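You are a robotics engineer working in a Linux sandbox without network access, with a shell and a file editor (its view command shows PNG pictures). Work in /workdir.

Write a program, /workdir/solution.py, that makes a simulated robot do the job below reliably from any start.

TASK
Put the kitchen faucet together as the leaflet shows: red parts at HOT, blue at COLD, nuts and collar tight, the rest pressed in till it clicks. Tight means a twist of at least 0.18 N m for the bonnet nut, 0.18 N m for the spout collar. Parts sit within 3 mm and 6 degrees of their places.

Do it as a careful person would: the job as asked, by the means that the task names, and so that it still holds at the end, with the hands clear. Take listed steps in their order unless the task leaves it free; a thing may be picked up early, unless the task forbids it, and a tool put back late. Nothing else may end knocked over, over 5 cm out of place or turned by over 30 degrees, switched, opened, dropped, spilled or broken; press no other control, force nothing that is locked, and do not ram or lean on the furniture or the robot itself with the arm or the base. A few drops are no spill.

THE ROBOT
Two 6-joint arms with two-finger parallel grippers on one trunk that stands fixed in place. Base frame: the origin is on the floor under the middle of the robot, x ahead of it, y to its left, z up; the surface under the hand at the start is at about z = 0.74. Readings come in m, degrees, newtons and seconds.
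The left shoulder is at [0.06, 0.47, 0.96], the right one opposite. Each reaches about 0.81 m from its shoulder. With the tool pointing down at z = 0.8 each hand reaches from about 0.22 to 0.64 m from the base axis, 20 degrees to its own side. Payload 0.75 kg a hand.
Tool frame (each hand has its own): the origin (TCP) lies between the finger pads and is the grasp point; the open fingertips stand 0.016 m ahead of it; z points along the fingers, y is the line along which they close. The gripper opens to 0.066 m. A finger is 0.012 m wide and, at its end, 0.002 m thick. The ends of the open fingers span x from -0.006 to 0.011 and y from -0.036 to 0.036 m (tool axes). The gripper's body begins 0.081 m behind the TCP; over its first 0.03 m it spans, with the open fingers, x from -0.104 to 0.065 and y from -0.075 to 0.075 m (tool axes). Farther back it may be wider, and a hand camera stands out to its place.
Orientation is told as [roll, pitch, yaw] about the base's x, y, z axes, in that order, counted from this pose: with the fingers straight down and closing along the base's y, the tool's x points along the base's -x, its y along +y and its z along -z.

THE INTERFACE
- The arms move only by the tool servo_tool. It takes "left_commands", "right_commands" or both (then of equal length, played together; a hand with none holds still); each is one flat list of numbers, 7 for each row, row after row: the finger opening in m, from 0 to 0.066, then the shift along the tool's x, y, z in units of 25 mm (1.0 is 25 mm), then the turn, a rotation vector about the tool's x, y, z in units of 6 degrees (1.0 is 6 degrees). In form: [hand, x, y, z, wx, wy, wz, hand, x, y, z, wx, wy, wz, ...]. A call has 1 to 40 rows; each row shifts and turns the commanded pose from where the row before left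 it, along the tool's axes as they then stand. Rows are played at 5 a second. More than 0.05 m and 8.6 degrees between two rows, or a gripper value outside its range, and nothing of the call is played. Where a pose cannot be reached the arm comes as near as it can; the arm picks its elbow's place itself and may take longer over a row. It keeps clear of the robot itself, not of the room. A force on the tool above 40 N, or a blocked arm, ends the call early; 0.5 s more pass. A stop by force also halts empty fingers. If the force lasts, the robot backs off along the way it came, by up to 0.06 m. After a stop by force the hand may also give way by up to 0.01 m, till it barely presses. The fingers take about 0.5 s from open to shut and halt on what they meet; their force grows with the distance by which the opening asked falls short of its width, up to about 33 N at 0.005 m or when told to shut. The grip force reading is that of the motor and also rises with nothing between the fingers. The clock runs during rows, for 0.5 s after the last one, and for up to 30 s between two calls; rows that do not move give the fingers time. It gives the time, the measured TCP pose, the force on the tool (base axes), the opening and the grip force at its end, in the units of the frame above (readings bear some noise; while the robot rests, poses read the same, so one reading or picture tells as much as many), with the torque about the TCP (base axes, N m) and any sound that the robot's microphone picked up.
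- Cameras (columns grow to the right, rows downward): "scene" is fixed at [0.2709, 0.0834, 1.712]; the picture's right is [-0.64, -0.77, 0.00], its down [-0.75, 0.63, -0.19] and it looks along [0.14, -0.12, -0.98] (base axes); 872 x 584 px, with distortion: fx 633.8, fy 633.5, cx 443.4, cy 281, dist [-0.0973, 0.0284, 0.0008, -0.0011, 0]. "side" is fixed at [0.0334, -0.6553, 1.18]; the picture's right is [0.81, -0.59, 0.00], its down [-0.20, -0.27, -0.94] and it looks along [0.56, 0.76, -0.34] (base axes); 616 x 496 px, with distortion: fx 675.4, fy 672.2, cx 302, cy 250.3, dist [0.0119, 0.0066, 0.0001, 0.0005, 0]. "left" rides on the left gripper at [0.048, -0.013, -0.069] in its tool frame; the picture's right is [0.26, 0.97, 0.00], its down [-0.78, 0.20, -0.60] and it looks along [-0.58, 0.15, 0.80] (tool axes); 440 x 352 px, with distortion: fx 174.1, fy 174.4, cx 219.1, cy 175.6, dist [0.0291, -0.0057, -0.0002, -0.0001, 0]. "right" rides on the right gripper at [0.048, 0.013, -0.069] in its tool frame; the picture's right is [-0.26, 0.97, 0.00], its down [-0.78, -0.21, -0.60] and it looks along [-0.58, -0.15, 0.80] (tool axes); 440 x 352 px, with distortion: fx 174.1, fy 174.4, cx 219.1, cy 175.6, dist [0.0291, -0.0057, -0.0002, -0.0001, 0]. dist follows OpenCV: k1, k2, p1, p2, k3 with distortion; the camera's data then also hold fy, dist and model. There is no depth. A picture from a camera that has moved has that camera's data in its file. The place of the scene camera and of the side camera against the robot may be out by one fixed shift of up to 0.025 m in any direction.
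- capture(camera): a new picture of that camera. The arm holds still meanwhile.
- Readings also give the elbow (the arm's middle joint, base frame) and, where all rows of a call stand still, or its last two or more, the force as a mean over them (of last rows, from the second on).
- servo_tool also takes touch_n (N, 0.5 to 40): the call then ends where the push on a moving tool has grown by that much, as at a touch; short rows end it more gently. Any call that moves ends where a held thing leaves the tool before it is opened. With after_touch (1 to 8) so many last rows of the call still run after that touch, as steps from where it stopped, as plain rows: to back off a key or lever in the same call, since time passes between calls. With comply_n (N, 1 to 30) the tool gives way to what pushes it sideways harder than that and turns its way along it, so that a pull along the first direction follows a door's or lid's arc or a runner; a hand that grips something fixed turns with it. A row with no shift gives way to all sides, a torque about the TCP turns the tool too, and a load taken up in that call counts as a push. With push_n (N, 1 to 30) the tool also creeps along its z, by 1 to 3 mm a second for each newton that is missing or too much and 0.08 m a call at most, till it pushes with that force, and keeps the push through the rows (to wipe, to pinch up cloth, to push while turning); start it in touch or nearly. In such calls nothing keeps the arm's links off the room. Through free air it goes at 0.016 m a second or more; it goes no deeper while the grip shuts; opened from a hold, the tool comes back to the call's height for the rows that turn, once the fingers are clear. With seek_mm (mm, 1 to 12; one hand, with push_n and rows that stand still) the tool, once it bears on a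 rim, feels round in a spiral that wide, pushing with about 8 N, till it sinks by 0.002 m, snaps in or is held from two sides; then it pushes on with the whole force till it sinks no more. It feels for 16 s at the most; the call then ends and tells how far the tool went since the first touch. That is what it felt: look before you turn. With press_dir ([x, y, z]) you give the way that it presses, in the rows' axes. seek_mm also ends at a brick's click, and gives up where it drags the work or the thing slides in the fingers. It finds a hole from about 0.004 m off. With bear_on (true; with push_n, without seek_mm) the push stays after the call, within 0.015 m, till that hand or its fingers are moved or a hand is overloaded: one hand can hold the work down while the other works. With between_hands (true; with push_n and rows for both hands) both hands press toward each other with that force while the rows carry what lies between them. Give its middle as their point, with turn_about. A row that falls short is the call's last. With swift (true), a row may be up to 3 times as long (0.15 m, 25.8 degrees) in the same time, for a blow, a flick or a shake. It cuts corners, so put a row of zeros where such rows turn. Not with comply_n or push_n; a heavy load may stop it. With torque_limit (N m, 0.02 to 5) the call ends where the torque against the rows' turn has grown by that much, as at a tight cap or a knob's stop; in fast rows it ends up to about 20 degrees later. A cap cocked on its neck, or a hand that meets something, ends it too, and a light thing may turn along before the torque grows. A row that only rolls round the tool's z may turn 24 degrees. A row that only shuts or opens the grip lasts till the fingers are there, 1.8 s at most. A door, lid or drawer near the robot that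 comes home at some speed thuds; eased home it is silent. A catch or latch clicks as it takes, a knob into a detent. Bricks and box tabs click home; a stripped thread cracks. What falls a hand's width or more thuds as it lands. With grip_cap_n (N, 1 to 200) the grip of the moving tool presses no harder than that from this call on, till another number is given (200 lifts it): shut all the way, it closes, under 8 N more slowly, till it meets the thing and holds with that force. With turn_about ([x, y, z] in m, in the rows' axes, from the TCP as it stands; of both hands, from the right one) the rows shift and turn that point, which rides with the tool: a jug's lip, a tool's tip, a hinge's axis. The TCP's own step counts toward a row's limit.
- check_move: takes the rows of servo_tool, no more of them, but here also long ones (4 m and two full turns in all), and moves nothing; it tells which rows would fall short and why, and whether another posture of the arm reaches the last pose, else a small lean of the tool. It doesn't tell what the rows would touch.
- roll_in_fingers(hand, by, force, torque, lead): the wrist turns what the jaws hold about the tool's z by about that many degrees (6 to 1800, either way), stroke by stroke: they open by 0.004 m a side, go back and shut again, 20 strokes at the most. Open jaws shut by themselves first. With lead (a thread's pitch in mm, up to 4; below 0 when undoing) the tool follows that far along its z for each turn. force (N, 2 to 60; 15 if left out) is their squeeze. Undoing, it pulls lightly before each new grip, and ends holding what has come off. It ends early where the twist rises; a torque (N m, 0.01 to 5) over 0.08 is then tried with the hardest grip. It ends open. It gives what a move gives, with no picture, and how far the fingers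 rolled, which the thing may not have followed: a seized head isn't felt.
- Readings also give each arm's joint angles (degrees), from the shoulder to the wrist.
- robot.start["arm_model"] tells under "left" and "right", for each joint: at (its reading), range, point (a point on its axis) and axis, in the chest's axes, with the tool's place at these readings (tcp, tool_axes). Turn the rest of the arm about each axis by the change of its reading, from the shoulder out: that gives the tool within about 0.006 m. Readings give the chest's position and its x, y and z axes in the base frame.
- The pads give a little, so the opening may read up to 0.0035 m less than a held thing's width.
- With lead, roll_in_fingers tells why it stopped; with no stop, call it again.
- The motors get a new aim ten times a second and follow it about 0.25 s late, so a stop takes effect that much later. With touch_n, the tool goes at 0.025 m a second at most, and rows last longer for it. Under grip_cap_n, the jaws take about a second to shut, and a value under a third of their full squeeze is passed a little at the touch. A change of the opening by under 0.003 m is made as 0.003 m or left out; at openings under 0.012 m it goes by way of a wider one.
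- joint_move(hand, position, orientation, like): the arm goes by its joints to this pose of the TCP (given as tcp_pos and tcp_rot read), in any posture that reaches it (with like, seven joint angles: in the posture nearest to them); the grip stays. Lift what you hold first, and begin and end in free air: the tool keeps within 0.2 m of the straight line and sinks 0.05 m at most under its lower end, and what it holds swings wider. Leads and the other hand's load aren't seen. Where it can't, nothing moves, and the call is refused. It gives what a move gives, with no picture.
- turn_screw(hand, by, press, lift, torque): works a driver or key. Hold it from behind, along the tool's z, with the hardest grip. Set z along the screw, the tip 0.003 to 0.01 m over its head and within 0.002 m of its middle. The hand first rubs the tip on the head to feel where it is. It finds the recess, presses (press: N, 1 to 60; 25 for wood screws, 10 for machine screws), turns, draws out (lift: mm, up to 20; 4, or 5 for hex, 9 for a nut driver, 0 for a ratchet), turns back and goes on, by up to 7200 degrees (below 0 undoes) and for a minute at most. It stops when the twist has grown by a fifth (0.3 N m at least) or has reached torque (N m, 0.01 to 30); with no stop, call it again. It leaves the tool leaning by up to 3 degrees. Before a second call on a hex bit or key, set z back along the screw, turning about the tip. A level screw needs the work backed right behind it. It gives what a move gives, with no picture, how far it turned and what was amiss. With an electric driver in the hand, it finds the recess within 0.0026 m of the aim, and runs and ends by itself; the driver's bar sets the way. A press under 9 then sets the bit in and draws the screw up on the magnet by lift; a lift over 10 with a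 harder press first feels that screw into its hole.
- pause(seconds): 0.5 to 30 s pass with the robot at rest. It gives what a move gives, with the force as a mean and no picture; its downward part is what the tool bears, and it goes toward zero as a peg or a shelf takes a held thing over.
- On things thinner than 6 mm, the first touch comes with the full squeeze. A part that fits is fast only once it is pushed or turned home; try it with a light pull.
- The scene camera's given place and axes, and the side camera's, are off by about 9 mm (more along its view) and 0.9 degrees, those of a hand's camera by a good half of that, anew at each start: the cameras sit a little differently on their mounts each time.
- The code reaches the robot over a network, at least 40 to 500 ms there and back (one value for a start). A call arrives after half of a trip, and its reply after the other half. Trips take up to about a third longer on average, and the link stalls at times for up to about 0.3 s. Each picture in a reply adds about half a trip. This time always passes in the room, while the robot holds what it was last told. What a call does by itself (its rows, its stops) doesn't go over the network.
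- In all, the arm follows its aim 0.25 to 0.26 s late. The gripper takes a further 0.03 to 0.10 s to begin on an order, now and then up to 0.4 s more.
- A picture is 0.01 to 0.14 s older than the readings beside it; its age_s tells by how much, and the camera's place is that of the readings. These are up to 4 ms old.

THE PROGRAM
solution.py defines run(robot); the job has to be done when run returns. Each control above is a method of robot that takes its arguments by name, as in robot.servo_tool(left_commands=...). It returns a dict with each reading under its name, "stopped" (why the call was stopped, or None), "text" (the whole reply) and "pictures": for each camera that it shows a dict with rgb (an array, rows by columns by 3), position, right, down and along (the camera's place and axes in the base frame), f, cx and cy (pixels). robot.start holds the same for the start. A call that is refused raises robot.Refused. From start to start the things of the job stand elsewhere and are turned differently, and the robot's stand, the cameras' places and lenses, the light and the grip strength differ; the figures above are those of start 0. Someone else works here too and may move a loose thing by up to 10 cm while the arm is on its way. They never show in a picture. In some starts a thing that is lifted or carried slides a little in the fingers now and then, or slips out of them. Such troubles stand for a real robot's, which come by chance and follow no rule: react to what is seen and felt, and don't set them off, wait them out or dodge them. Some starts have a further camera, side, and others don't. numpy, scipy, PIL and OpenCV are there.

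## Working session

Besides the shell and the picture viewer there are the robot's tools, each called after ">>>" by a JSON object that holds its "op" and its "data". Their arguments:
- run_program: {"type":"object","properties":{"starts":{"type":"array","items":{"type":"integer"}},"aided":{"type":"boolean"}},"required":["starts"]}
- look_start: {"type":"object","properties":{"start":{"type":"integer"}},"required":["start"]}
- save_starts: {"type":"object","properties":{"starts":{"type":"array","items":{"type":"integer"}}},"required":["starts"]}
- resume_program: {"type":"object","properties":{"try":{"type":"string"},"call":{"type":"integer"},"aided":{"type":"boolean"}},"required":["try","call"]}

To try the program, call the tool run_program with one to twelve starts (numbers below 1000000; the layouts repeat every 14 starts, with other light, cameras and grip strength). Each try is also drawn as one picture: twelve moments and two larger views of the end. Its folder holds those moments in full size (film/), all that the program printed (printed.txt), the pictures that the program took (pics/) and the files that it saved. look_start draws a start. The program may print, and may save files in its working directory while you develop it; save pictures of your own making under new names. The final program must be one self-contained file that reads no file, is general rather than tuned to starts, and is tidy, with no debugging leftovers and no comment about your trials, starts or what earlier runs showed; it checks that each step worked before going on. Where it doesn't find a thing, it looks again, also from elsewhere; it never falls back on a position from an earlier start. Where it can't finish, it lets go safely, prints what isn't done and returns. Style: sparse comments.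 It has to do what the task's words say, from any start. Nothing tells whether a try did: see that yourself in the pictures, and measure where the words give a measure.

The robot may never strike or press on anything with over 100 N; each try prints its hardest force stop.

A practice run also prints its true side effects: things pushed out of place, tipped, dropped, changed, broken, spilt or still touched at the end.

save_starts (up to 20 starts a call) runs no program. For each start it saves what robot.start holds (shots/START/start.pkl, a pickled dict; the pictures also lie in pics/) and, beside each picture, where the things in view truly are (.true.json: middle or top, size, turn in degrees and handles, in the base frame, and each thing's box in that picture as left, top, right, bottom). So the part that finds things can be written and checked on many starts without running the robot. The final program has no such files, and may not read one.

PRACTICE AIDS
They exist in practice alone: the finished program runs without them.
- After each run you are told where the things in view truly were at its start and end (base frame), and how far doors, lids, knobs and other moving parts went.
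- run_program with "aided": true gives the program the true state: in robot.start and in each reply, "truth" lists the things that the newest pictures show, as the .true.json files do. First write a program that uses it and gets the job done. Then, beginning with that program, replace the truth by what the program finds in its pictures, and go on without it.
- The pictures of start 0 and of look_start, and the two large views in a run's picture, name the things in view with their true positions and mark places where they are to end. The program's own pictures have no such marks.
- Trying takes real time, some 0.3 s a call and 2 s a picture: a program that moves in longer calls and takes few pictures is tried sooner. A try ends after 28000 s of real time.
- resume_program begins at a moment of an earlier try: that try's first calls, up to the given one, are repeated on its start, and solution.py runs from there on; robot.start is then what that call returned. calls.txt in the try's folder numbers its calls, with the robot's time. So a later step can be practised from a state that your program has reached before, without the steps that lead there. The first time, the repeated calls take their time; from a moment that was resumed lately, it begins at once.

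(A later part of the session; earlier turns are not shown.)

```bash
cd /workdir && cat src/f_job.py
```

```text
# ---------------------------------------------------------------- the job

class Recipe:
    """How a part is taken and fitted, in mm: the grip's height over its foot, the fingers' opening and the widths that they
    may close to; the foot's height over the port where it hovers, at the rims it has to pass, at rest and at home."""

    def __init__(self, grip, opening, widths, hover, rims, rest, home, finish, leans=(0, 10, 20, 28, 35, 42)):
        self.grip, self.opening, self.hover, self.rest, self.home = np.array([grip, opening, hover, rest, home]) * MM
        self.widths, self.rims = np.array(widths) * MM, np.array(rims) * MM
        self.finish, self.leans = finish, np.array(leans) * DEG

    def holds(self, width):
        return self.widths[0] < width < self.widths[1]

    def grasp(self, azimuth, lean):
        """The tool's pose in the part's frame."""
        return hand_pose(self.grip * UP, azimuth, lean) @ pose(-PAD)

    def seat(self, port):
        return port + (PORT_TOP + self.home) * UP


RECIPES = {
    BUSHING: Recipe(27, 42, (22.5, 28), 3, [0], -17, -20, "push"),
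    **dict.fromkeys((RED_CARTRIDGE, BLUE_CARTRIDGE), Recipe(36, 38, (12, 17.5), 3, [0], -24, -25, "push")),
    COLLAR: Recipe(16, 56, (35, 42), 12, [9, 0], -5.5, -10.3, "screw"),
    NUT: Recipe(11, 54, (32, 38.5), 6, [0], -5, -10, "screw"),
    SPOUT: Recipe(85, 45, (14.5, 19), 20, [15], -23, -26, "click", (45, 50, 55)),
    HANDLE: Recipe(25, 42, (19, 30), 34, [31], 17, 14.7, "click"),
    **dict.fromkeys((RED_BUTTON, BLUE_BUTTON), Recipe(12.5, 34, (14, 19), 50, [], 46, 42.3, "click"))}
STEPS = [(BUSHING, MIDDLE), (RED_CARTRIDGE, HOT), (BLUE_CARTRIDGE, COLD), (COLLAR, MIDDLE), (NUT, HOT), (NUT, COLD),
         (SPOUT, MIDDLE), (HANDLE, HOT), (HANDLE, COLD), (RED_BUTTON, HOT), (BLUE_BUTTON, COLD)]
# The left hand's x, y, z, azimuth and lean; the right hand's are their mirror images.
VIEWS = [(-.13, .11, 1.04, -15, 5), (-.06, .2, 1.03, -90, 0), (-.08, .14, 1.03, 50, 0), (-.21, .17, .94, -10, 0),
         (-.19, .05, .92, -80, 0), (-.17, .04, .93, 30, 0), (-.06, .07, .93, -40, 10), (0, .03, .92, -50, 30)]
PARK, WATCH = (-.25, .3, 1.02, 0, 0), (-.21, .08, 1.08, -20, 15)
ROUND_ABOUT = np.arange(-180, 180, 15) * DEG
TIGHT, PITCH = .3, .005 / (1050 * DEG)


def stance(arm, x, y, z, azimuth, lean):
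    return hand_pose([x, arm.sign * y, z], arm.sign * azimuth * DEG, lean * DEG)


def raised(T, by):
    return pose(by * UP) @ T


def backed(T, by):
    return T @ pose(-by * UP)


def approach(shape, T):
    """The tool's pose before a grasp, with the fingertips over the part."""
    return backed(T, min(shape.height - RECIPES[shape].grip + .026, .05) / -T[2, 2])


class Descent:
    """A held part that goes down upright over a point, with heights counted from there."""

    def __init__(self, arm, point, yaw):
        self.arm, self.point, self.yaw = arm, point, yaw

    def at(self, z):
        return upright(self.point + z * UP, self.yaw) @ inv(self.arm.held)

    @property
    def foot(self):
        return self.arm.held[:3, 3]

    @property
    def level(self):
        return (apply(self.arm.tool, self.foot) - self.point)[2]

    def push(self, z, force=0):
        self.arm.move(self.at(z), .004, load=-force * UP, tip=self.foot)

    def enter(self, rim, rest):
        """Takes the foot past a rim, feeling for the hole if it catches."""
        caught = lambda: self.level > max(rim - .0035, (rim + rest) / 2)
        self.push(max(rim - .005, rest))
        if caught():
            self.push(self.level, 3)
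        if caught():
            self.arm.seek()
        return not caught()

    def press(self, recipe):
        """Presses the part on, harder and harder, and tells whether it got to where it should."""
        for force in [4] if recipe.finish == "screw" else range(4, 41, 4):
            if self.arm.sounds or recipe.finish == "push" and force > 18 and self.level < recipe.home + MM:
                break
            self.push(min(self.level, recipe.rest), force)
        depth = self.level
        self.push(depth)
        if recipe.finish == "click":
            return bool(self.arm.sounds)
        return depth < (recipe.rest if recipe.finish == "screw" else recipe.home) + .003


class Job:
    def __init__(self, robot):
        self.arms, self.room = [Arm(robot, side) for side in ("left", "right")], Room()
        self.arm, self.done, self.surveys, self.faults = None, 0, 0, (Trouble, robot.Refused)

    def begin(self):
        for arm in self.arms:
            arm.fold()
            arm.jump(arm.inverse(stance(arm, *PARK)))
        self.survey()

    def build(self, shape, port):
        fault = None
        for _ in range(8):
            try:
                if fault:
                    self.recover(fault)
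                thing = next((t for t in self.room.things if t.shape is shape and t.seated and t.on(port)), None)
                if not thing:
                    for arm in self.arms:
                        if arm.thing and arm.thing.shape is not shape:
                            self.put_aside(arm)
                    self.arm = next((arm for arm in self.arms if arm.thing), None) or self.fetch(shape, port)
                    self.insert(self.arm, port)
                    thing = self.release(self.arm, port)
                return self.finish(thing, port)
            except self.faults as trouble:
                print(f"{shape.name}: {trouble}")
                fault = trouble
        raise Trouble(f"gave up on the {shape.name}")

    def recover(self, fault):
        lost = isinstance(fault, Lost)
        for arm in self.arms:
            if arm.thing and arm.width < .003:
                self.room.things.remove(arm.thing)
                arm.thing, lost = None, True
            if arm.thing or self.room.gaps(apply(arm.tool, gripper_points(arm.width))).min() < .01:
                arm.failures.append(arm.tool)
                if not arm.thing:
                    arm.grip(max(arm.opening, arm.width + .012))
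                self.withdraw(arm)
        if lost:
            self.survey()

    def withdraw(self, arm, by=.035):
        """Lifts a hand, or draws it back along its fingers if it's empty."""
        here = arm.tool
        inward = pose(-by / 4 * heading(arm.azimuth(here[:3, 3])))
        goals = [raised(here, by) if arm.thing else backed(here, by), inward @ raised(here, by), raised(here, by / 2)]
        for goal in [goal for goal in goals if arm.inverse(goal) is not None][:1]:
            arm.move(goal, .008, load=0)

    def other(self, arm):
        return self.arms[arm is self.arms[0]]

    def go(self, arm, goal, opening=None):
        path = Roadmap(self.room, arm, arm.reach(goal), max(arm.width, opening or 0), self.other(arm)).find()
        if not path:
            arm.failures.append(goal)
            raise Trouble(f"no free way for the {arm.side} hand to {goal[:3, 3].round(3)}")
        arm.follow(path, opening=opening)

    def park(self, arm):
        if norm(arm.miss(stance(arm, *PARK))[:3]) > .04:
            self.go(arm, stance(arm, *PARK))

    def travel(self, arm, goal, opening=None):
        self.park(self.other(arm))
        self.go(arm, goal, opening)

    # Looking

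    def look(self, arm):
        pic = arm.look()
        arm.register(pic, self.room.faucet)
        return pic

    def survey(self):
        """Calibrates both arms on the faucet and finds the loose things, each time from slightly different views."""
        pics, turn = [], 2.4 * self.surveys
        change = np.r_[.02 * heading(turn), 15 * np.sin(turn), 0] * (self.surveys > 0)
        self.surveys += 1
        for arm in self.arms:
            taken = []
            for goal in [stance(arm, *(view + change)) for view in VIEWS]:
                if self.room.strain(arm, [goal], gripper_points(OPEN + .02)) < 5:
                    self.travel(arm, goal, None if arm.thing else OPEN)
                    if not arm.finger_fit:
                        arm.find_fingers()
                    taken.append((self.look(arm), arm.q))
            arm.calibrate()
            for pic, q in taken:
                pic.T = arm.forward(q)[0] @ arm.eye
                pics.append(pic)
        self.room.take_stock(pics)

    def locate(self, arm, thing, wide=False):
        """Looks at a loose thing from close by. Tells how far it is from where it was thought to be."""
        pic, shape, before = self.look(arm), thing.shape, thing.p
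        fits = [fit_upright([pic], shape, thing.T)]
        if wide:
            yaws = thing.yaw + span(min(shape.period / 2, 45 * DEG), 11 * DEG)
            fits += [fit_upright([pic], shape, T) for T in scan([pic], shape, thing.p[:2] - .03, thing.p[:2] + .03, thing.p[2], yaws, 3)]
        fit = max(fits, key=lambda f: f.score * (1.15 if f is fits[0] else not self.room.taken(shape, f.T, thing)))
        if fit.quality < .3:
            self.room.things.remove(thing)
            raise Lost(f"the {shape.name} isn't in its place")
        thing.T = fit.T
        return norm(thing.p - before)

    def inspect(self, arm, watcher=None):
        """Measures how the part sits in the fingers, and where the faucet is."""
        shape, grip, pic = arm.thing.shape, RECIPES[arm.thing.shape].grip, arm.look()
        behind = copy.deepcopy(pic)
        for hull in shape.hulls():
            behind.cover(apply(inv(arm.eye) @ arm.held, hull), 5)
        arm.register(behind, self.room.faucet)
        views = [(pic, arm.eye)]
        if watcher:
            far = self.look(watcher)
            views.append((far, inv(arm.tool) @ far.T))
        pads = inv(arm.gripped) @ pose(PAD, expm([np.pi / 2, 0, 0]))
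        cov = lambda deg: adjoint(pads) @ spread([1.5, 1.5, .3], [.6, .6, deg]) @ adjoint(pads).T + spread(.01, [.01, .01, 2])
        model = HELD_SPOUT if shape is SPOUT else shape
        swivels = pads @ lattice(*[span(.006, .002)] * 2, [0], span(20 * DEG, 4 * DEG) if shape.height > .016 else [0]) @ inv(pads)
        drops = lattice([0], [0], -np.arange(0, min(shape.height - grip, .08), .004), [0])
        fit = Fit(views, model, arm.gripped, cov(.7))
        slid = search(views, model, arm.gripped, cov(3 if shape.height > .016 else 1), (swivels[:, None] @ drops).reshape(-1, 4, 4), 5)
        sideways = norm(apply(inv(slid.T) @ arm.gripped, grip * UP)[:2])
        if slid.score > (1.2 + .12 * sideways / MM) * fit.score + 2:
            fit, arm.gripped = slid, slid.T
        if watcher:
            fit = search(views, model, fit.T, cov(.7), lattice([0], [0], [0], span(18 * DEG, DEG)))
            arm.gripped = arm.gripped @ upright([0, 0, 0], untwist(inv(arm.gripped) @ fit.T)[5])
        arm.held = fit.T
        return fit

    def check(self, arm, thing, port):
        """Tells how far over its home a part is seen to sit on a port, or None if it isn't there."""
        pic, recipe = self.look(arm), RECIPES[thing.shape]
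        home = upright(recipe.seat(port), thing.yaw)
        rises = lattice([0], [0], np.arange(-.002, recipe.hover - recipe.home, .001), [0])
        fit = search([(pic, pic.T)], thing.shape, home, spread([.4, .4, 3], [.5, .5, 4 if thing.shape.period else .01]), rises)
        if fit.quality > .33:
            thing.T = fit.T
            return fit.T[2, 3] - home[2, 3]

    # Planning

    def berth(self, arm, thing, grasp, foot, free=False):
        """The strain and the yaw of the easiest way to set a part down."""
        yaws = np.arange(0, 2 * np.pi, thing.shape.period) if thing.shape.period and not free else ROUND_ABOUT
        ends = [(yaw, upright(foot, yaw) @ grasp) for yaw in yaws]
        return self.room.easiest(arm, thing, [(yaw, [T, raised(T, .05), backed(T, .03)]) for yaw, T in ends])

    def grasps(self, arm, thing):
        """The strain and the pose of the easiest grasp at each lean."""
        shape, recipe = thing.shape, RECIPES[thing.shape]
        azimuths = {HANDLE: np.arange(1, 8, 2) * np.pi / 4, SPOUT: np.array([75, 90]) * DEG}.get(shape, ROUND_ABOUT)
        for lean in recipe.leans:
            ends = [(grasp, thing.T @ grasp) for grasp in (recipe.grasp(azimuth, lean) for azimuth in azimuths)]
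            yield self.room.easiest(arm, thing, [(grasp, [T, approach(shape, T), raised(T, .04)]) for grasp, T in ends])

    def plan(self, thing, foot, free=False):
        """The strain, the arm and the grasp with which a thing is best taken to a place."""
        best = np.inf, None, None
        for strain, arm, grasp in sorted(((s, arm, g) for arm in self.arms for s, g in self.grasps(arm, thing)), key=lambda o: o[0]):
            if strain < best[0]:
                best = min(best, (strain + self.berth(arm, thing, grasp, foot, free)[0], arm, grasp), key=lambda o: o[0])
        return best

    def effort(self, thing, T, home, later):
        """The strain of taking a thing home from a pose, with some further things in the way."""
        before = self.room.things, thing.T
        self.room.things, thing.T = self.room.things + later, T
        strain = self.plan(thing, home)[0]
        self.room.things, thing.T = before
        return strain

    def relay(self, thing, home, later=()):
        """A plan to stand a thing where it's easier to take, if that's worth it."""
        best, plan = self.effort(thing, thing.T, home, list(later)), None
        for spot in self.room.clearings(thing, home[1]):
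            if best < 7:
                break
            first, arm, grasp = self.plan(thing, spot, True)
            if first + 3 < best:
                T = upright(spot, self.berth(arm, thing, grasp, spot, True)[1])
                strain = first + 2 + self.effort(thing, T, home, list(later))
                if strain < best:
                    best, plan = strain, (arm, grasp, spot)
        return plan

    # Handling

    def choose(self, shape, port):
        loose = [t for t in self.room.things if t.shape is shape and not t.seated]
        if not loose:
            raise Lost(f"no {shape.name} in sight")
        return max(loose, key=lambda t: t.on(port) + t.p[1] * port[1])

    def stage(self, shape, port, later=()):
        """Moves a part across the table till a hand that can fit it can also take it."""
        for _ in range(4):
            thing = self.choose(shape, port)
            plan = shape is not SPOUT and self.relay(thing, RECIPES[shape].seat(port), later)
            if not plan:
                break
            arm, grasp, spot = plan
            if self.pick(arm, thing, grasp):
                self.set_down(arm, spot)
        return thing

    def fetch(self, shape, port):
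        """Gets a part into a hand. What the spout will bar the way to is moved beforehand."""
        if shape is SPOUT:
            for step in STEPS[self.done + 1:]:
                self.stage(*step, [Thing(SPOUT, upright(RECIPES[SPOUT].seat(port)))])
        for _ in range(4):
            thing = self.stage(shape, port)
            _, arm, grasp = self.plan(thing, RECIPES[shape].seat(port))
            if not arm:
                raise Lost(f"the {shape.name} is out of reach")
            if self.pick(arm, thing, grasp):
                return arm
        raise Trouble(f"couldn't get hold of the {shape.name}")

    def pick(self, arm, thing, grasp):
        """Takes a thing, unless it turns out to stand elsewhere."""
        shape, recipe = thing.shape, RECIPES[thing.shape]
        goal = lambda back=0.: backed(thing.T @ grasp, back)
        self.travel(arm, approach(shape, goal()), recipe.opening)
        if self.locate(arm, thing, True) > .008:
            return False
        for back, pace in ((.016, .012), (0, .006)):
            arm.move(goal(back), pace)
            arm.settle(goal(back), within=(.8 if back == 0 else 2) * MM)
            self.locate(arm, thing)
        arm.settle(goal(), within=MM, tries=2)
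        arm.grip(0, grip_cap_n=200)
        if not recipe.holds(arm.width):
            self.let_go(arm, recipe)
            return False
        arm.thing, arm.held = thing, inv(arm.tool) @ thing.T
        arm.held[1, 3] -= apply(arm.held, recipe.grip * UP)[1]
        arm.gripped = arm.held
        edge = np.clip(thing.p[:2], (-.0643, -.159), (.0643, .159))
        away, reach = np.r_[thing.p[:2] - edge, 0], .035 if shape is HANDLE else shape.radius + .004
        if thing.p[2] < TABLE + 2 * MM and 0 < norm(away) < reach:
            arm.move(pose(away * (reach / norm(away) - 1) + 2 * MM * UP) @ arm.tool, .006, load=0)
        start = arm.tool
        for lift in (.02, .04, .062)[:3 if shape is SPOUT else 2]:
            arm.move(raised(start, lift), .008, load=0)
        self.inspect(arm)
        if shape is SPOUT and (arm.tool @ arm.held)[2, 3] < thing.p[2] + .035:
            arm.move(raised(arm.tool, thing.p[2] - (arm.tool @ arm.held)[2, 3]), .008, load=0)
            self.let_go(arm, recipe)
            return False
        return True

    def let_go(self, arm, recipe):
        arm.grip(recipe.opening)
        arm.thing = None
        self.withdraw(arm, .03)

    def set_down(self, arm, spot):
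        yaw = self.berth(arm, arm.thing, inv(arm.held), spot, True)[1]
        if yaw is None:
            raise Trouble(f"no room to put the {arm.thing.shape.name} down")
        down = Descent(arm, spot, yaw)
        self.travel(arm, down.at(.03))
        self.inspect(arm)
        for z in (.008, .002):
            arm.move(down.at(z), .006)
            arm.settle(down.at(z), down.foot)
        down.push(-.002)
        self.release(arm)

    def put_aside(self, arm):
        strain = lambda spot: self.berth(arm, arm.thing, inv(arm.held), spot, True)[0]
        self.set_down(arm, min(self.room.clearings(arm.thing, arm.sign * .1)[:4], key=strain))

    def release(self, arm, port=None):
        thing, thing.T = arm.thing, arm.tool @ arm.held
        thing.T = upright(np.r_[thing.p[:2], TABLE] if port is None else port + thing.p[2] * UP, thing.yaw)
        thing.seated = port is not None
        self.let_go(arm, RECIPES[thing.shape])
        return thing

    def finish(self, thing, port):
        """Tightens a part that needs it and makes sure, if need be from a second view, that it's home."""
        recipe = RECIPES[thing.shape]
        if recipe.finish == "screw":
            self.screw(thing, port)
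        arm, rises = self.arm, []
        for back in (0, .03, .06):
            if back:
                self.go(arm, pose([-back / 2, 0, back / 2]) @ arm.tool)
            rise = self.check(arm, thing, port)
            if rise is not None and rise < .0028:
                thing.T, thing.fitted = upright(recipe.seat(port), thing.yaw), True
                return
            rises += [] if rise is None else [rise]
        if not rises:
            self.room.things.remove(thing)
            raise Lost(f"the {thing.shape.name} isn't on the faucet")
        thing.seated = recipe.finish == "screw"
        raise Trouble(f"the {thing.shape.name} stands {min(rises) / MM:.0f} mm proud")

    def insert(self, arm, port):
        """Lowers the held part onto a port and presses it home."""
        shape, recipe = arm.thing.shape, RECIPES[arm.thing.shape]
        strain, yaw = self.berth(arm, arm.thing, inv(arm.held), recipe.seat(port))
        if strain == np.inf:
            self.put_aside(arm)
            raise Trouble(f"the {shape.name} sits askew in the fingers")
        down, watcher = Descent(arm, port + PORT_TOP * UP, yaw), self.other(arm) if shape is SPOUT else None
        self.travel(arm, down.at(self.room.top(port) - PORT_TOP + .018))
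        if watcher:
            self.go(watcher, stance(watcher, *WATCH), OPEN)
        for attempt in range(4):
            self.align(down, recipe.hover, watcher)
            arm.sounds.clear()
            if all(down.enter(rim, recipe.rest) for rim in recipe.rims):
                down.push(recipe.rest)
                if watcher:
                    self.align(down, recipe.rest, watcher)
                if attempt and not len(recipe.rims):
                    arm.seek()
                if down.press(recipe):
                    return
                if attempt > 1 and down.level < recipe.rest + MM:
                    self.release(arm, port).seated = False
                    raise Trouble(f"the {shape.name} isn't home")
            down.push(down.level)
            down.push(recipe.hover + .003)
        raise Trouble(f"the {shape.name} won't go in")

    def align(self, down, z, watcher):
        arm = down.arm
        for i in range(4):
            self.inspect(arm, watcher)
            miss = arm.miss(down.at(z), down.foot)
            if i and norm(miss[:2]) < (.5 + .3 * i) * MM and abs(miss[2]) < 2 * MM and norm(miss[3:]) < 1.5 * DEG:
                return
            if norm(miss[:3]) > 4 * MM or norm(miss[3:]) > 3 * DEG:
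                arm.move(down.at(z), .005)
            arm.settle(down.at(z), down.foot, .5 * MM)

    def strokes(self, thing, port):
        """The arm, the lean and the azimuths for the longest easy stroke round a port."""
        recipe, options = RECIPES[thing.shape], []
        home, body = pose(recipe.seat(port)), gripper_points(recipe.opening)
        for arm, lean in itertools.product(self.arms, recipe.leans):
            azimuths = arm.azimuth(port) + np.arange(60, -61, -10) * DEG
            grasps = [home @ recipe.grasp(a, lean) for a in azimuths]
            strains = np.array([self.room.strain(arm, [T, backed(T, .03)], body, [thing]) for T in grasps])
            options += [(strains[i:j + 1].max() + 20 / (j - i), arm, lean, azimuths[i:j + 1:2])
                        for i, j in itertools.combinations(range(len(azimuths)), 2) if (j - i) % 2 == 0]
        strain, *best = min(options, key=lambda o: o[0])
        if strain == np.inf:
            raise Trouble(f"no room to turn the {thing.shape.name}")
        return best

    def screw(self, thing, port):
        """Turns a nut down stroke by stroke, till it has twice held out against the grip."""
        recipe = RECIPES[thing.shape]
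        arm, lean, azimuths = self.strokes(thing, port)
        at = lambda azimuth: pose(thing.p) @ recipe.grasp(azimuth, lean)
        arc = lambda a, b: [q for q in (arm.inverse(at(x)) for x in np.linspace(a, b, 2 + int(abs(b - a) / (7.5 * DEG)))[1:]) if q is not None]
        self.arm, turned, tight, twists = arm, 0., 0, []
        thing.T = upright(port + np.clip(thing.p[2], PORT_TOP + recipe.home, PORT_TOP + recipe.rest) * UP)
        self.travel(arm, backed(at(azimuths[0]), .03), recipe.opening)
        arm.move(at(azimuths[0]), .01)
        self.look(arm)
        while tight < 2:
            if turned > 2000 * DEG:
                raise Trouble(f"the {thing.shape.name} doesn't get tight")
            arm.settle(at(azimuths[0]), within=1.2 * MM, tries=2)
            arm.grip(0, grip_cap_n=21 if turned < 1300 * DEG else 200)
            if not recipe.holds(arm.width):
                arm.grip(recipe.opening)
                self.withdraw(arm)
                if self.check(arm, thing, port) is None:
                    self.room.things.remove(thing)
                    raise Lost(f"the {thing.shape.name} isn't on the faucet")
                raise Trouble(f"the fingers missed the {thing.shape.name}")
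            for a, b in zip(azimuths, azimuths[1:]):
                arm.follow(arc(a, b), load=-3 * UP * (turned < 200 * DEG))
                twists.append(arm.torque[2])
                turned, tight = turned + a - b, tight + (twists[-1] > TIGHT + np.clip(np.median(twists), .08, .2))
                thing.T[2, 3] = max(thing.p[2] - PITCH * (a - b), PORT_TOP + recipe.home)
                if tight == 2:
                    break
            arm.follow(arc(a, b)[-1:], load=0, opening=recipe.opening, rest=3)
            if tight < 2:
                arm.follow(arc(b, azimuths[0]))
        self.withdraw(arm, .03)

    def leave(self):
        """Puts down what a hand still holds and takes the hands clear."""
        for arm in self.arms:
            try:
                if arm.thing:
                    self.put_aside(arm)
                self.park(arm)
            except self.faults as trouble:
                print(trouble)


def run(robot):
    job = Job(robot)
    try:
        job.begin()
        for step in STEPS:
            job.build(*step)
            job.done += 1
    except job.faults as trouble:
        print(trouble)
    job.leave()
    left = [shape.name for shape, _ in STEPS[job.done:]]
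    print("Not fitted: " + ", ".join(left) if left else "The faucet is together.")
```

```bash
cd /workdir && cat src/a_geom.py src/d_arm.py
```

```text
import copy
import itertools

import cv2
import numpy as np
from numpy.linalg import inv, norm, solve
from scipy.sparse.csgraph import dijkstra
from scipy.spatial.transform import Rotation

MM, DEG = 1e-3, np.pi / 180
UP = np.array([0., 0., 1.])
DOWNWARD = np.diag([-1., 1., -1.])


# ---------------------------------------------------------------- geometry

def expm(v):
    return cv2.Rodrigues(np.asarray(v, float))[0]


def logm(R):
    return Rotation.from_matrix(R).as_rotvec()


def pose(p=(0, 0, 0), R=np.eye(3)):
    T = np.eye(4)
    T[:3, :3], T[:3, 3] = R, p
    return T


def twist(v):
    return pose(v[:3], expm(v[3:]))


def untwist(T):
    return np.r_[T[:3, 3], logm(T[:3, :3])]


def upright(p, yaw=0.):
    return pose(p, expm(UP * yaw))


def apply(T, P):
    return np.asarray(P) @ T[:3, :3].T + T[:3, 3]


def adjoint(T):
    """Carries a small twist from T's own frame to the outer one."""
    R = T[:3, :3]
    return np.block([[R, np.cross(T[:3, 3], R.T).T], [np.zeros((3, 3)), R]])


def nearest_rotation(columns):
    u, _, v = np.linalg.svd(np.array(columns, float).T)
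    return u @ v


def spread(mm, deg):
    """Covariance of a pose from its standard deviations."""
    return np.diag(np.r_[np.ones(3) * mm * MM, np.ones(3) * deg * DEG] ** 2)


def wrap(a, period=2 * np.pi):
    return (a + period / 2) % period - period / 2


def heading(a):
    return np.array([np.cos(a), np.sin(a), 0.])


def hand_pose(p, azimuth, lean=0.):
    """Tool pose with the fingers down, leaning toward the azimuth."""
    return pose(p, expm(UP * azimuth) @ expm([0, -lean, 0]) @ DOWNWARD)


# ---------------------------------------------------------------- one arm

class Trouble(Exception):
    """A step went wrong and may be tried again."""


class Lost(Trouble):
    """A thing isn't where it was taken to be."""


JOINTS = [0, 1, 3, 4, 5, 6]
OPEN = .066
PLATFORM = .15, .82  # front and top of the robot's own stand
PAD, WRIST = np.array([.0034, 0, .011]), np.array([0, 0, -.2])  # the middle of the grip and of the wrist, in the tool's frame
SAG = np.array([0, 1.19, .57, 0, .05, 0]) * DEG
FRICTION = np.array([.25, .7, .38, .12, .08, .29]) * DEG
STIFFNESS = np.array([43, 262, 222, 75, 38, 10.4])
CALIBRATION_PRIOR = 1 / np.r_[.04, .04, .003, [2.5 * DEG] * 6, [6 * MM] * 3, [.5 * DEG] * 3] ** 2
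VIEW_NOISE = spread(.35, .12)


class Arm:
    """Moves one arm in the faucet's frame, calibrated by what its camera sees."""

    def __init__(self, robot, side):
        self.robot, self.side, self.sign = robot, side, 1 if side == "left" else -1
        start, model = robot.start, robot.start["arm_model"][side]
        chest = pose(start["chest position"], nearest_rotation(start["chest axes"]))
        self.zero = np.radians(model["at"])[JOINTS]
        self.limits = np.radians(model["range"])[JOINTS] + np.array([3, -3]) * DEG
        self.points = apply(chest, np.array(model["point"])[JOINTS])
        axes = np.array(model["axis"])[JOINTS] @ chest[:3, :3].T
        self.axes = axes / norm(axes, axis=1)[:, None]
        self.rest = chest @ pose(model["tcp"], nearest_rotation(model["tool_axes"]))
        self.base, self.errors, self.sightings = pose([-.5, 0, 0]), np.zeros(15), []
        self.cov, self.fix = np.diag(1 / CALIBRATION_PRIOR), np.eye(4)
        self.sounds, self.failures = [], []
        self.read(start)
        self.mount = inv(self.chain(self.q)[0]) @ Picture(start["pictures"][side]).T
        self.finger_fit = self.thing = self.held = self.gripped = None
        self.opening, self.sag, self.drift, self.rub = OPEN, SAG.copy(), np.zeros(6), np.zeros(6)
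        self.aim, self.load = self.q - SAG, np.zeros(3)

    # Kinematics

    def chain(self, q):
        """Tool pose and Jacobian in the base frame, as the motors reckon them."""
        T, points, axes = np.eye(4), [], []
        for point, axis, turn in zip(self.points, self.axes, q - self.zero):
            points.append(apply(T, point))
            axes.append(T[:3, :3] @ axis)
            R = expm(axis * turn)
            T = T @ pose(point - R @ point, R)
        T, axes = T @ self.rest, np.array(axes)
        return T, np.r_[np.cross(axes, T[:3, 3] - np.array(points)).T, axes.T]

    def forward(self, q):
        """True tool pose and Jacobian in the faucet's frame."""
        T, J = self.chain(q + self.errors[3:9])
        B = self.fix @ pose(self.errors[:3]) @ self.base
        return B @ T, np.kron(np.eye(2), B[:3, :3]) @ J

    @property
    def tool(self):
        return self.forward(self.q)[0]

    @property
    def eye(self):
        return self.mount @ twist(self.errors[9:])

    def azimuth(self, p):
        d = p - apply(pose(self.errors[:3]) @ self.base, self.points[1])
        return np.arctan2(d[1], d[0])

    def allows(self, q, spare=0):
        """Tells whether a posture keeps off the joints' ends, the singular postures and the robot's stand."""
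        slack = min(*(q - self.limits[:, 0]), *(self.limits[:, 1] - q), q[2] - 17 * DEG, q[4] - 9 * DEG, 84 * DEG - abs(q[3]))
        return slack > spare * 5 * DEG and outside(apply(self.chain(q)[0], GRIPPER_BODY)[:, ::2] - PLATFORM).min() > .039 + spare * .007

    def outline(self, q, body):
        """Where points that ride on the tool lie, and some round the forearm."""
        T, J = self.forward(q)
        inward = J[3:, 3] * np.sign(self.axes[3] @ (self.points[2] - self.points[4]))
        forearm = apply(T, WRIST) + np.arange(0, .24, .025)[:, None] * inward
        return np.concatenate([apply(T, body), *(forearm + .035 * d for d in np.r_[np.eye(3)[:2], -np.eye(3)])])

    def inverse(self, goal, seed=None):
        """Joint angles for a tool pose, or None if it's out of easy reach."""
        q = seed
        if seed is None:
            q = np.array([0, 25, 75, 0, 70, 0]) * DEG
            q[0] = self.azimuth(self.forward(q)[0][:3, 3]) - self.azimuth(goal[:3, 3])
            turn = self.forward(q)[0][:3, :3].T @ goal[:3, 1]
            q[5] = np.arctan2(turn[0], turn[1])
        for _ in range(25):
            T, J = self.forward(q)
            e = np.r_[goal[:3, 3] - T[:3, 3], logm(goal[:3, :3] @ T[:3, :3].T)]
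            if abs(e).max() < 2e-5:
                q = wrap(q)
                return q if self.allows(q) else None
            step = solve(J.T @ J + 1e-6 * np.eye(6), J.T @ e)
            q = q + step / max(1, abs(step).max() / .4)
        return None

    # Motion

    def read(self, reply):
        get = lambda name: np.array(reply[f"{self.side}_{name}"], float)
        q = np.radians(get("joint angles"))[JOINTS]
        T, J = self.chain(q)
        R = Rotation.from_euler("xyz", get("tcp_rot"), degrees=True).as_matrix() @ DOWNWARD
        e, w = np.r_[get("tcp_pos") - T[:3, 3], logm(R @ T[:3, :3].T)], np.repeat([100., 1.], 3)
        self.q = q + solve(J.T * w @ J + np.eye(6), J.T * w @ e)
        self.width, self.squeeze = float(get("width")), float(get("gripper_force"))
        self.force = self.base[:3, :3] @ get("mean force" if f"{self.side}_mean force" in reply else "force")
        self.torque = self.base[:3, :3] @ get("wrist_torque")
        self.reply = reply
        if reply.get("heard"):
            self.sounds.append(str(reply["heard"]))

    def heft(self, q):
        """Scales sag and friction, which at the shoulder grow with the reach."""
        lever = apply(self.chain(q)[0], [0, 0, -.13]) - self.points[1]
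        return np.array([1, norm(lever[:2]) / .5, 1, 1, 1, 1])

    def play(self, aims, opening=None, rest=1, **options):
        """Sends joint aims as rows of the tool's steps."""
        self.opening = self.opening if opening is None else float(np.clip(opening, 0, OPEN))
        rows, before = [], self.chain(self.aim)[0]
        for aim in [*aims, *[aims[-1] if len(aims) else self.aim] * rest]:
            after = self.chain(aim)[0]
            step = untwist(inv(before) @ after)
            n = int(max(norm(step[:3]) / .049, norm(step[3:]) / (8.4 * DEG))) + 1
            for i in range(n):
                shift = expm(-step[3:] * i / n) @ step[:3] / n
                rows.append(([self.opening, *(shift / .025), *(step[3:] / n / (6 * DEG))], aim))
            before = after
        for i in range(0, len(rows), 40):
            reply = self.servo([round(float(x), 6) for row, _ in rows[i:i + 40] for x in row], **options)
            self.aim = rows[i:i + 40][-1][1]
            if reply["stopped"] or any("out of reach" in key for key in reply):
                self.jump(self.q)
                raise Trouble(reply["stopped"] or f"the {self.side} hand fell short")

    def servo(self, numbers, **options):
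        reply = self.robot.servo_tool(**{self.side + "_commands": numbers}, **options)
        self.read(reply)
        return reply

    def seek(self):
        """Has the robot feel round for the hole under what the hand holds."""
        self.servo([self.opening, 0, 0, 0, 0, 0, 0] * 3, push_n=5, seek_mm=4, press_dir=(-self.tool[2, :3]).tolist())
        self.jump(self.q)

    def jump(self, q):
        """Goes straight to joint angles, which also pins down the command."""
        self.drift, self.rub, self.load = np.zeros(6), np.zeros(6), np.zeros(3)
        self.aim = q - self.sag * self.heft(q)
        T = self.chain(self.aim)[0]
        angles = Rotation.from_matrix(T[:3, :3] @ DOWNWARD).as_euler("xyz", degrees=True)
        self.read(self.robot.joint_move(hand=self.side, position=T[:3, 3].tolist(), orientation=angles.tolist(),
                                        like=np.insert(np.degrees(self.aim), 2, 0).tolist()))

    def follow(self, path, load=None, tip=PAD, **options):
        """Runs through joint angles, leading each joint by its sag and friction.

        In contact, the load is the force that a point of the tool is to end up exerting."""
        aims, last, before = [], self.q, self.load
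        self.load = np.zeros(3) + (0 if load is None else load)
        path = list(path) + [path[-1]] * (int(norm(self.load - before) / 4) + 1 - len(path))
        for i, q in enumerate(path):
            self.rub = np.clip(self.rub + (q - last) / (.04 * DEG), -1, 1)
            self.drift = self.drift * np.exp(-abs(q - last) / (3 * DEG))
            lead, heft = np.zeros(6), self.heft(q)
            if load is not None:
                T, J = self.forward(q)
                force = before + (self.load - before) * (i + 1) / len(path)
                lead = (adjoint(pose(-T[:3, :3] @ tip)) @ J)[:3].T @ force / STIFFNESS
                self.rub = np.where(abs(q - last) < .5 * DEG, np.clip(self.rub + lead / (.1 * DEG), -1, 1), self.rub)
            aims.append(q + (FRICTION * self.rub - self.sag) * heft - self.drift + lead)
            last = q
        self.play(aims, **options)
        if load is None:
            error = np.clip(self.q - self.aim + (FRICTION * self.rub - self.sag) * heft, -DEG, DEG)
            self.sag, self.drift = np.clip(self.sag + .2 * error / heft, SAG - .5 * DEG, SAG + .5 * DEG), .8 * error

    def reach(self, goal):
        q = self.inverse(goal)
        if q is None:
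            raise Trouble(f"the {self.side} hand can't reach {goal[:3, 3].round(3)}")
        return q

    def swing(self, start, end, pace):
        """Joint angles from one posture to another, eased at both ends, and how far along each is."""
        way = norm((self.forward(end)[0] - self.forward(start)[0])[:3, 3])
        s = np.linspace(0, 1, int(1.5 * max(way / pace, abs(end - start).max() / (8 * DEG))) + 2)[1:]
        s = s * s * (3 - 2 * s)
        return start + s[:, None] * (end - start), s

    def move(self, goal, pace, **options):
        """Goes to a tool pose in a straight line."""
        here, path = self.tool[:3, 3], []
        for guess, s in zip(*self.swing(self.q, self.reach(goal), pace)):
            q = self.inverse(pose(here + s * (goal[:3, 3] - here), self.forward(guess)[0][:3, :3]), guess)
            path.append(guess if q is None else q)
        self.follow(path, **options)

    def miss(self, goal, tip=PAD):
        """How far a point of the tool, and the tool's turn, fall short of a pose."""
        T = self.tool
        return np.r_[apply(goal, tip) - apply(T, tip), logm(goal[:3, :3] @ T[:3, :3].T)]

    def settle(self, goal, tip=PAD, within=.7 * MM, tries=4):
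        """Creeps up on a pose, mostly with the big joints, which take finer steps."""
        weight = 1 / np.array([.2 * MM, .2 * MM, .6 * MM, .5 * DEG, .5 * DEG, DEG]) ** 2
        for _ in range(tries):
            e = self.miss(goal, tip)
            if norm(e[:2]) < within and abs(e[2]) < 2 * within and norm(e[3:]) < DEG:
                return True
            T, J = self.forward(self.q)
            J = adjoint(pose(-T[:3, :3] @ tip)) @ J
            cost = 1 / (np.array([1, 1, 1, .5, .5, .7]) * DEG) ** 2
            for _ in range(2):
                step = solve(J.T * weight @ J + np.diag(cost), J.T * weight @ e)
                idle = abs(step) < np.array([.04, .07, .05, .3, .3, .4]) * DEG
                cost[idle] = 1e12
            self.follow([self.q + step * ~idle], rest=1)
        return False

    def grip(self, opening, **options):
        self.play([], opening, rest=3, **options)

    def fold(self):
        """Draws the hand in toward its shoulder, where it can swing freely."""
        azimuth = self.azimuth(self.tool[:3, 3])
        shoulder = apply(self.base, self.points[1]) * [1, 1, 0]
        self.jump(self.inverse(hand_pose(shoulder + .255 * heading(azimuth) + 1.04 * UP, azimuth)))

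    # Sight

    def look(self):
        pic = Picture(self.robot.capture(camera=self.side)["pictures"][self.side])
        pic.T = self.tool @ self.eye
        for hull in gripper_hulls(self.width):
            pic.cover(apply(inv(self.eye), hull))
        return pic

    def find_fingers(self):
        """Places the camera against the open fingers."""
        pic = self.look()
        pic.free[:] = 1
        moves = lattice(span(.014, .002), span(.014, .002), span(.018, .002), [0])
        fit = search([(pic, self.mount)], fingers(self.width), np.eye(4), spread(4, .5), moves, 4, 1.5, (6, 4, 3, 2, 1.5, 1.5))
        if fit.quality < .7:
            return False
        eye = inv(fit.T) @ self.mount
        self.finger_fit = eye, inv(inv(adjoint(eye).T @ fit.info @ adjoint(eye) + np.eye(6)) + spread(.2, .15))
        self.calibrate()
        return True

    def camera_jacobian(self, q):
        T, J = self.forward(q)
        back = adjoint(inv(self.eye)) @ np.kron(np.eye(2), T[:3, :3].T)
        return T @ self.eye, np.c_[back[:, :3], back @ J, np.eye(6)]

    def calibrate(self):
        """Solves for the base's shift, the joints' offsets and the camera's mounting."""
        self.fix = np.eye(4)
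        for _ in range(3):
            terms = []
            for q, seen, weight in self.sightings:
                camera, J = self.camera_jacobian(q)
                terms.append((untwist(inv(seen) @ camera), J, weight))
            if self.finger_fit:
                terms.append((untwist(inv(self.finger_fit[0]) @ self.eye), np.eye(15)[9:], self.finger_fit[1]))
            step = np.zeros(15)
            for robust in (0, .1, .1, .1):
                A, b = np.diag(CALIBRATION_PRIOR), CALIBRATION_PRIOR * self.errors
                for e, J, W in terms:
                    left = e + J @ step
                    JW = J.T @ W / (1 + robust * left @ W @ left)
                    A, b = A + JW @ J, b + JW @ e
                step = -solve(A, b)
            self.errors, self.cov = self.errors + step, inv(A)
            if abs(step).max() < 5e-4:
                break

    def register(self, pic, model=faucet_body):
        """Refines the calibration, and the picture's pose, by the faucet in it."""
        J = adjoint(pic.T) @ self.camera_jacobian(self.q)[1]
        cov = J @ self.cov @ J.T + 4 * adjoint(pic.T) @ VIEW_NOISE @ adjoint(pic.T).T
        near = adjoint(pose(-SLAB * UP))[:3]
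        doubt = np.sqrt(np.diag(near @ cov @ near.T).max())
        if doubt > 3 * MM:
            wide = span(min(3 * doubt, .12), .004)
            moves = lattice(wide, wide, [0], span(12 * DEG, 2 * DEG))
            fit = search([(pic, pic.T)], model, np.eye(4), 2 * cov, moves, 5, 1.5, (9, 6, 4, 3, 2, 1.5, 1.5))
        else:
            fit = Fit([(pic, pic.T)], model, np.eye(4), 2 * cov)
        if fit.quality < .5 or fit.support < 40:
            return False
        seen = inv(fit.T) @ pic.T
        weight = inv(inv(adjoint(seen).T @ fit.info @ adjoint(seen) + np.eye(6)) + VIEW_NOISE)
        self.sightings.append((self.q, seen, weight))
        self.calibrate()
        camera = self.tool @ self.eye
        pic.T = camera @ twist(VIEW_NOISE @ weight @ untwist(inv(camera) @ seen))
        self.fix = pic.T @ inv(camera)
        return True
```

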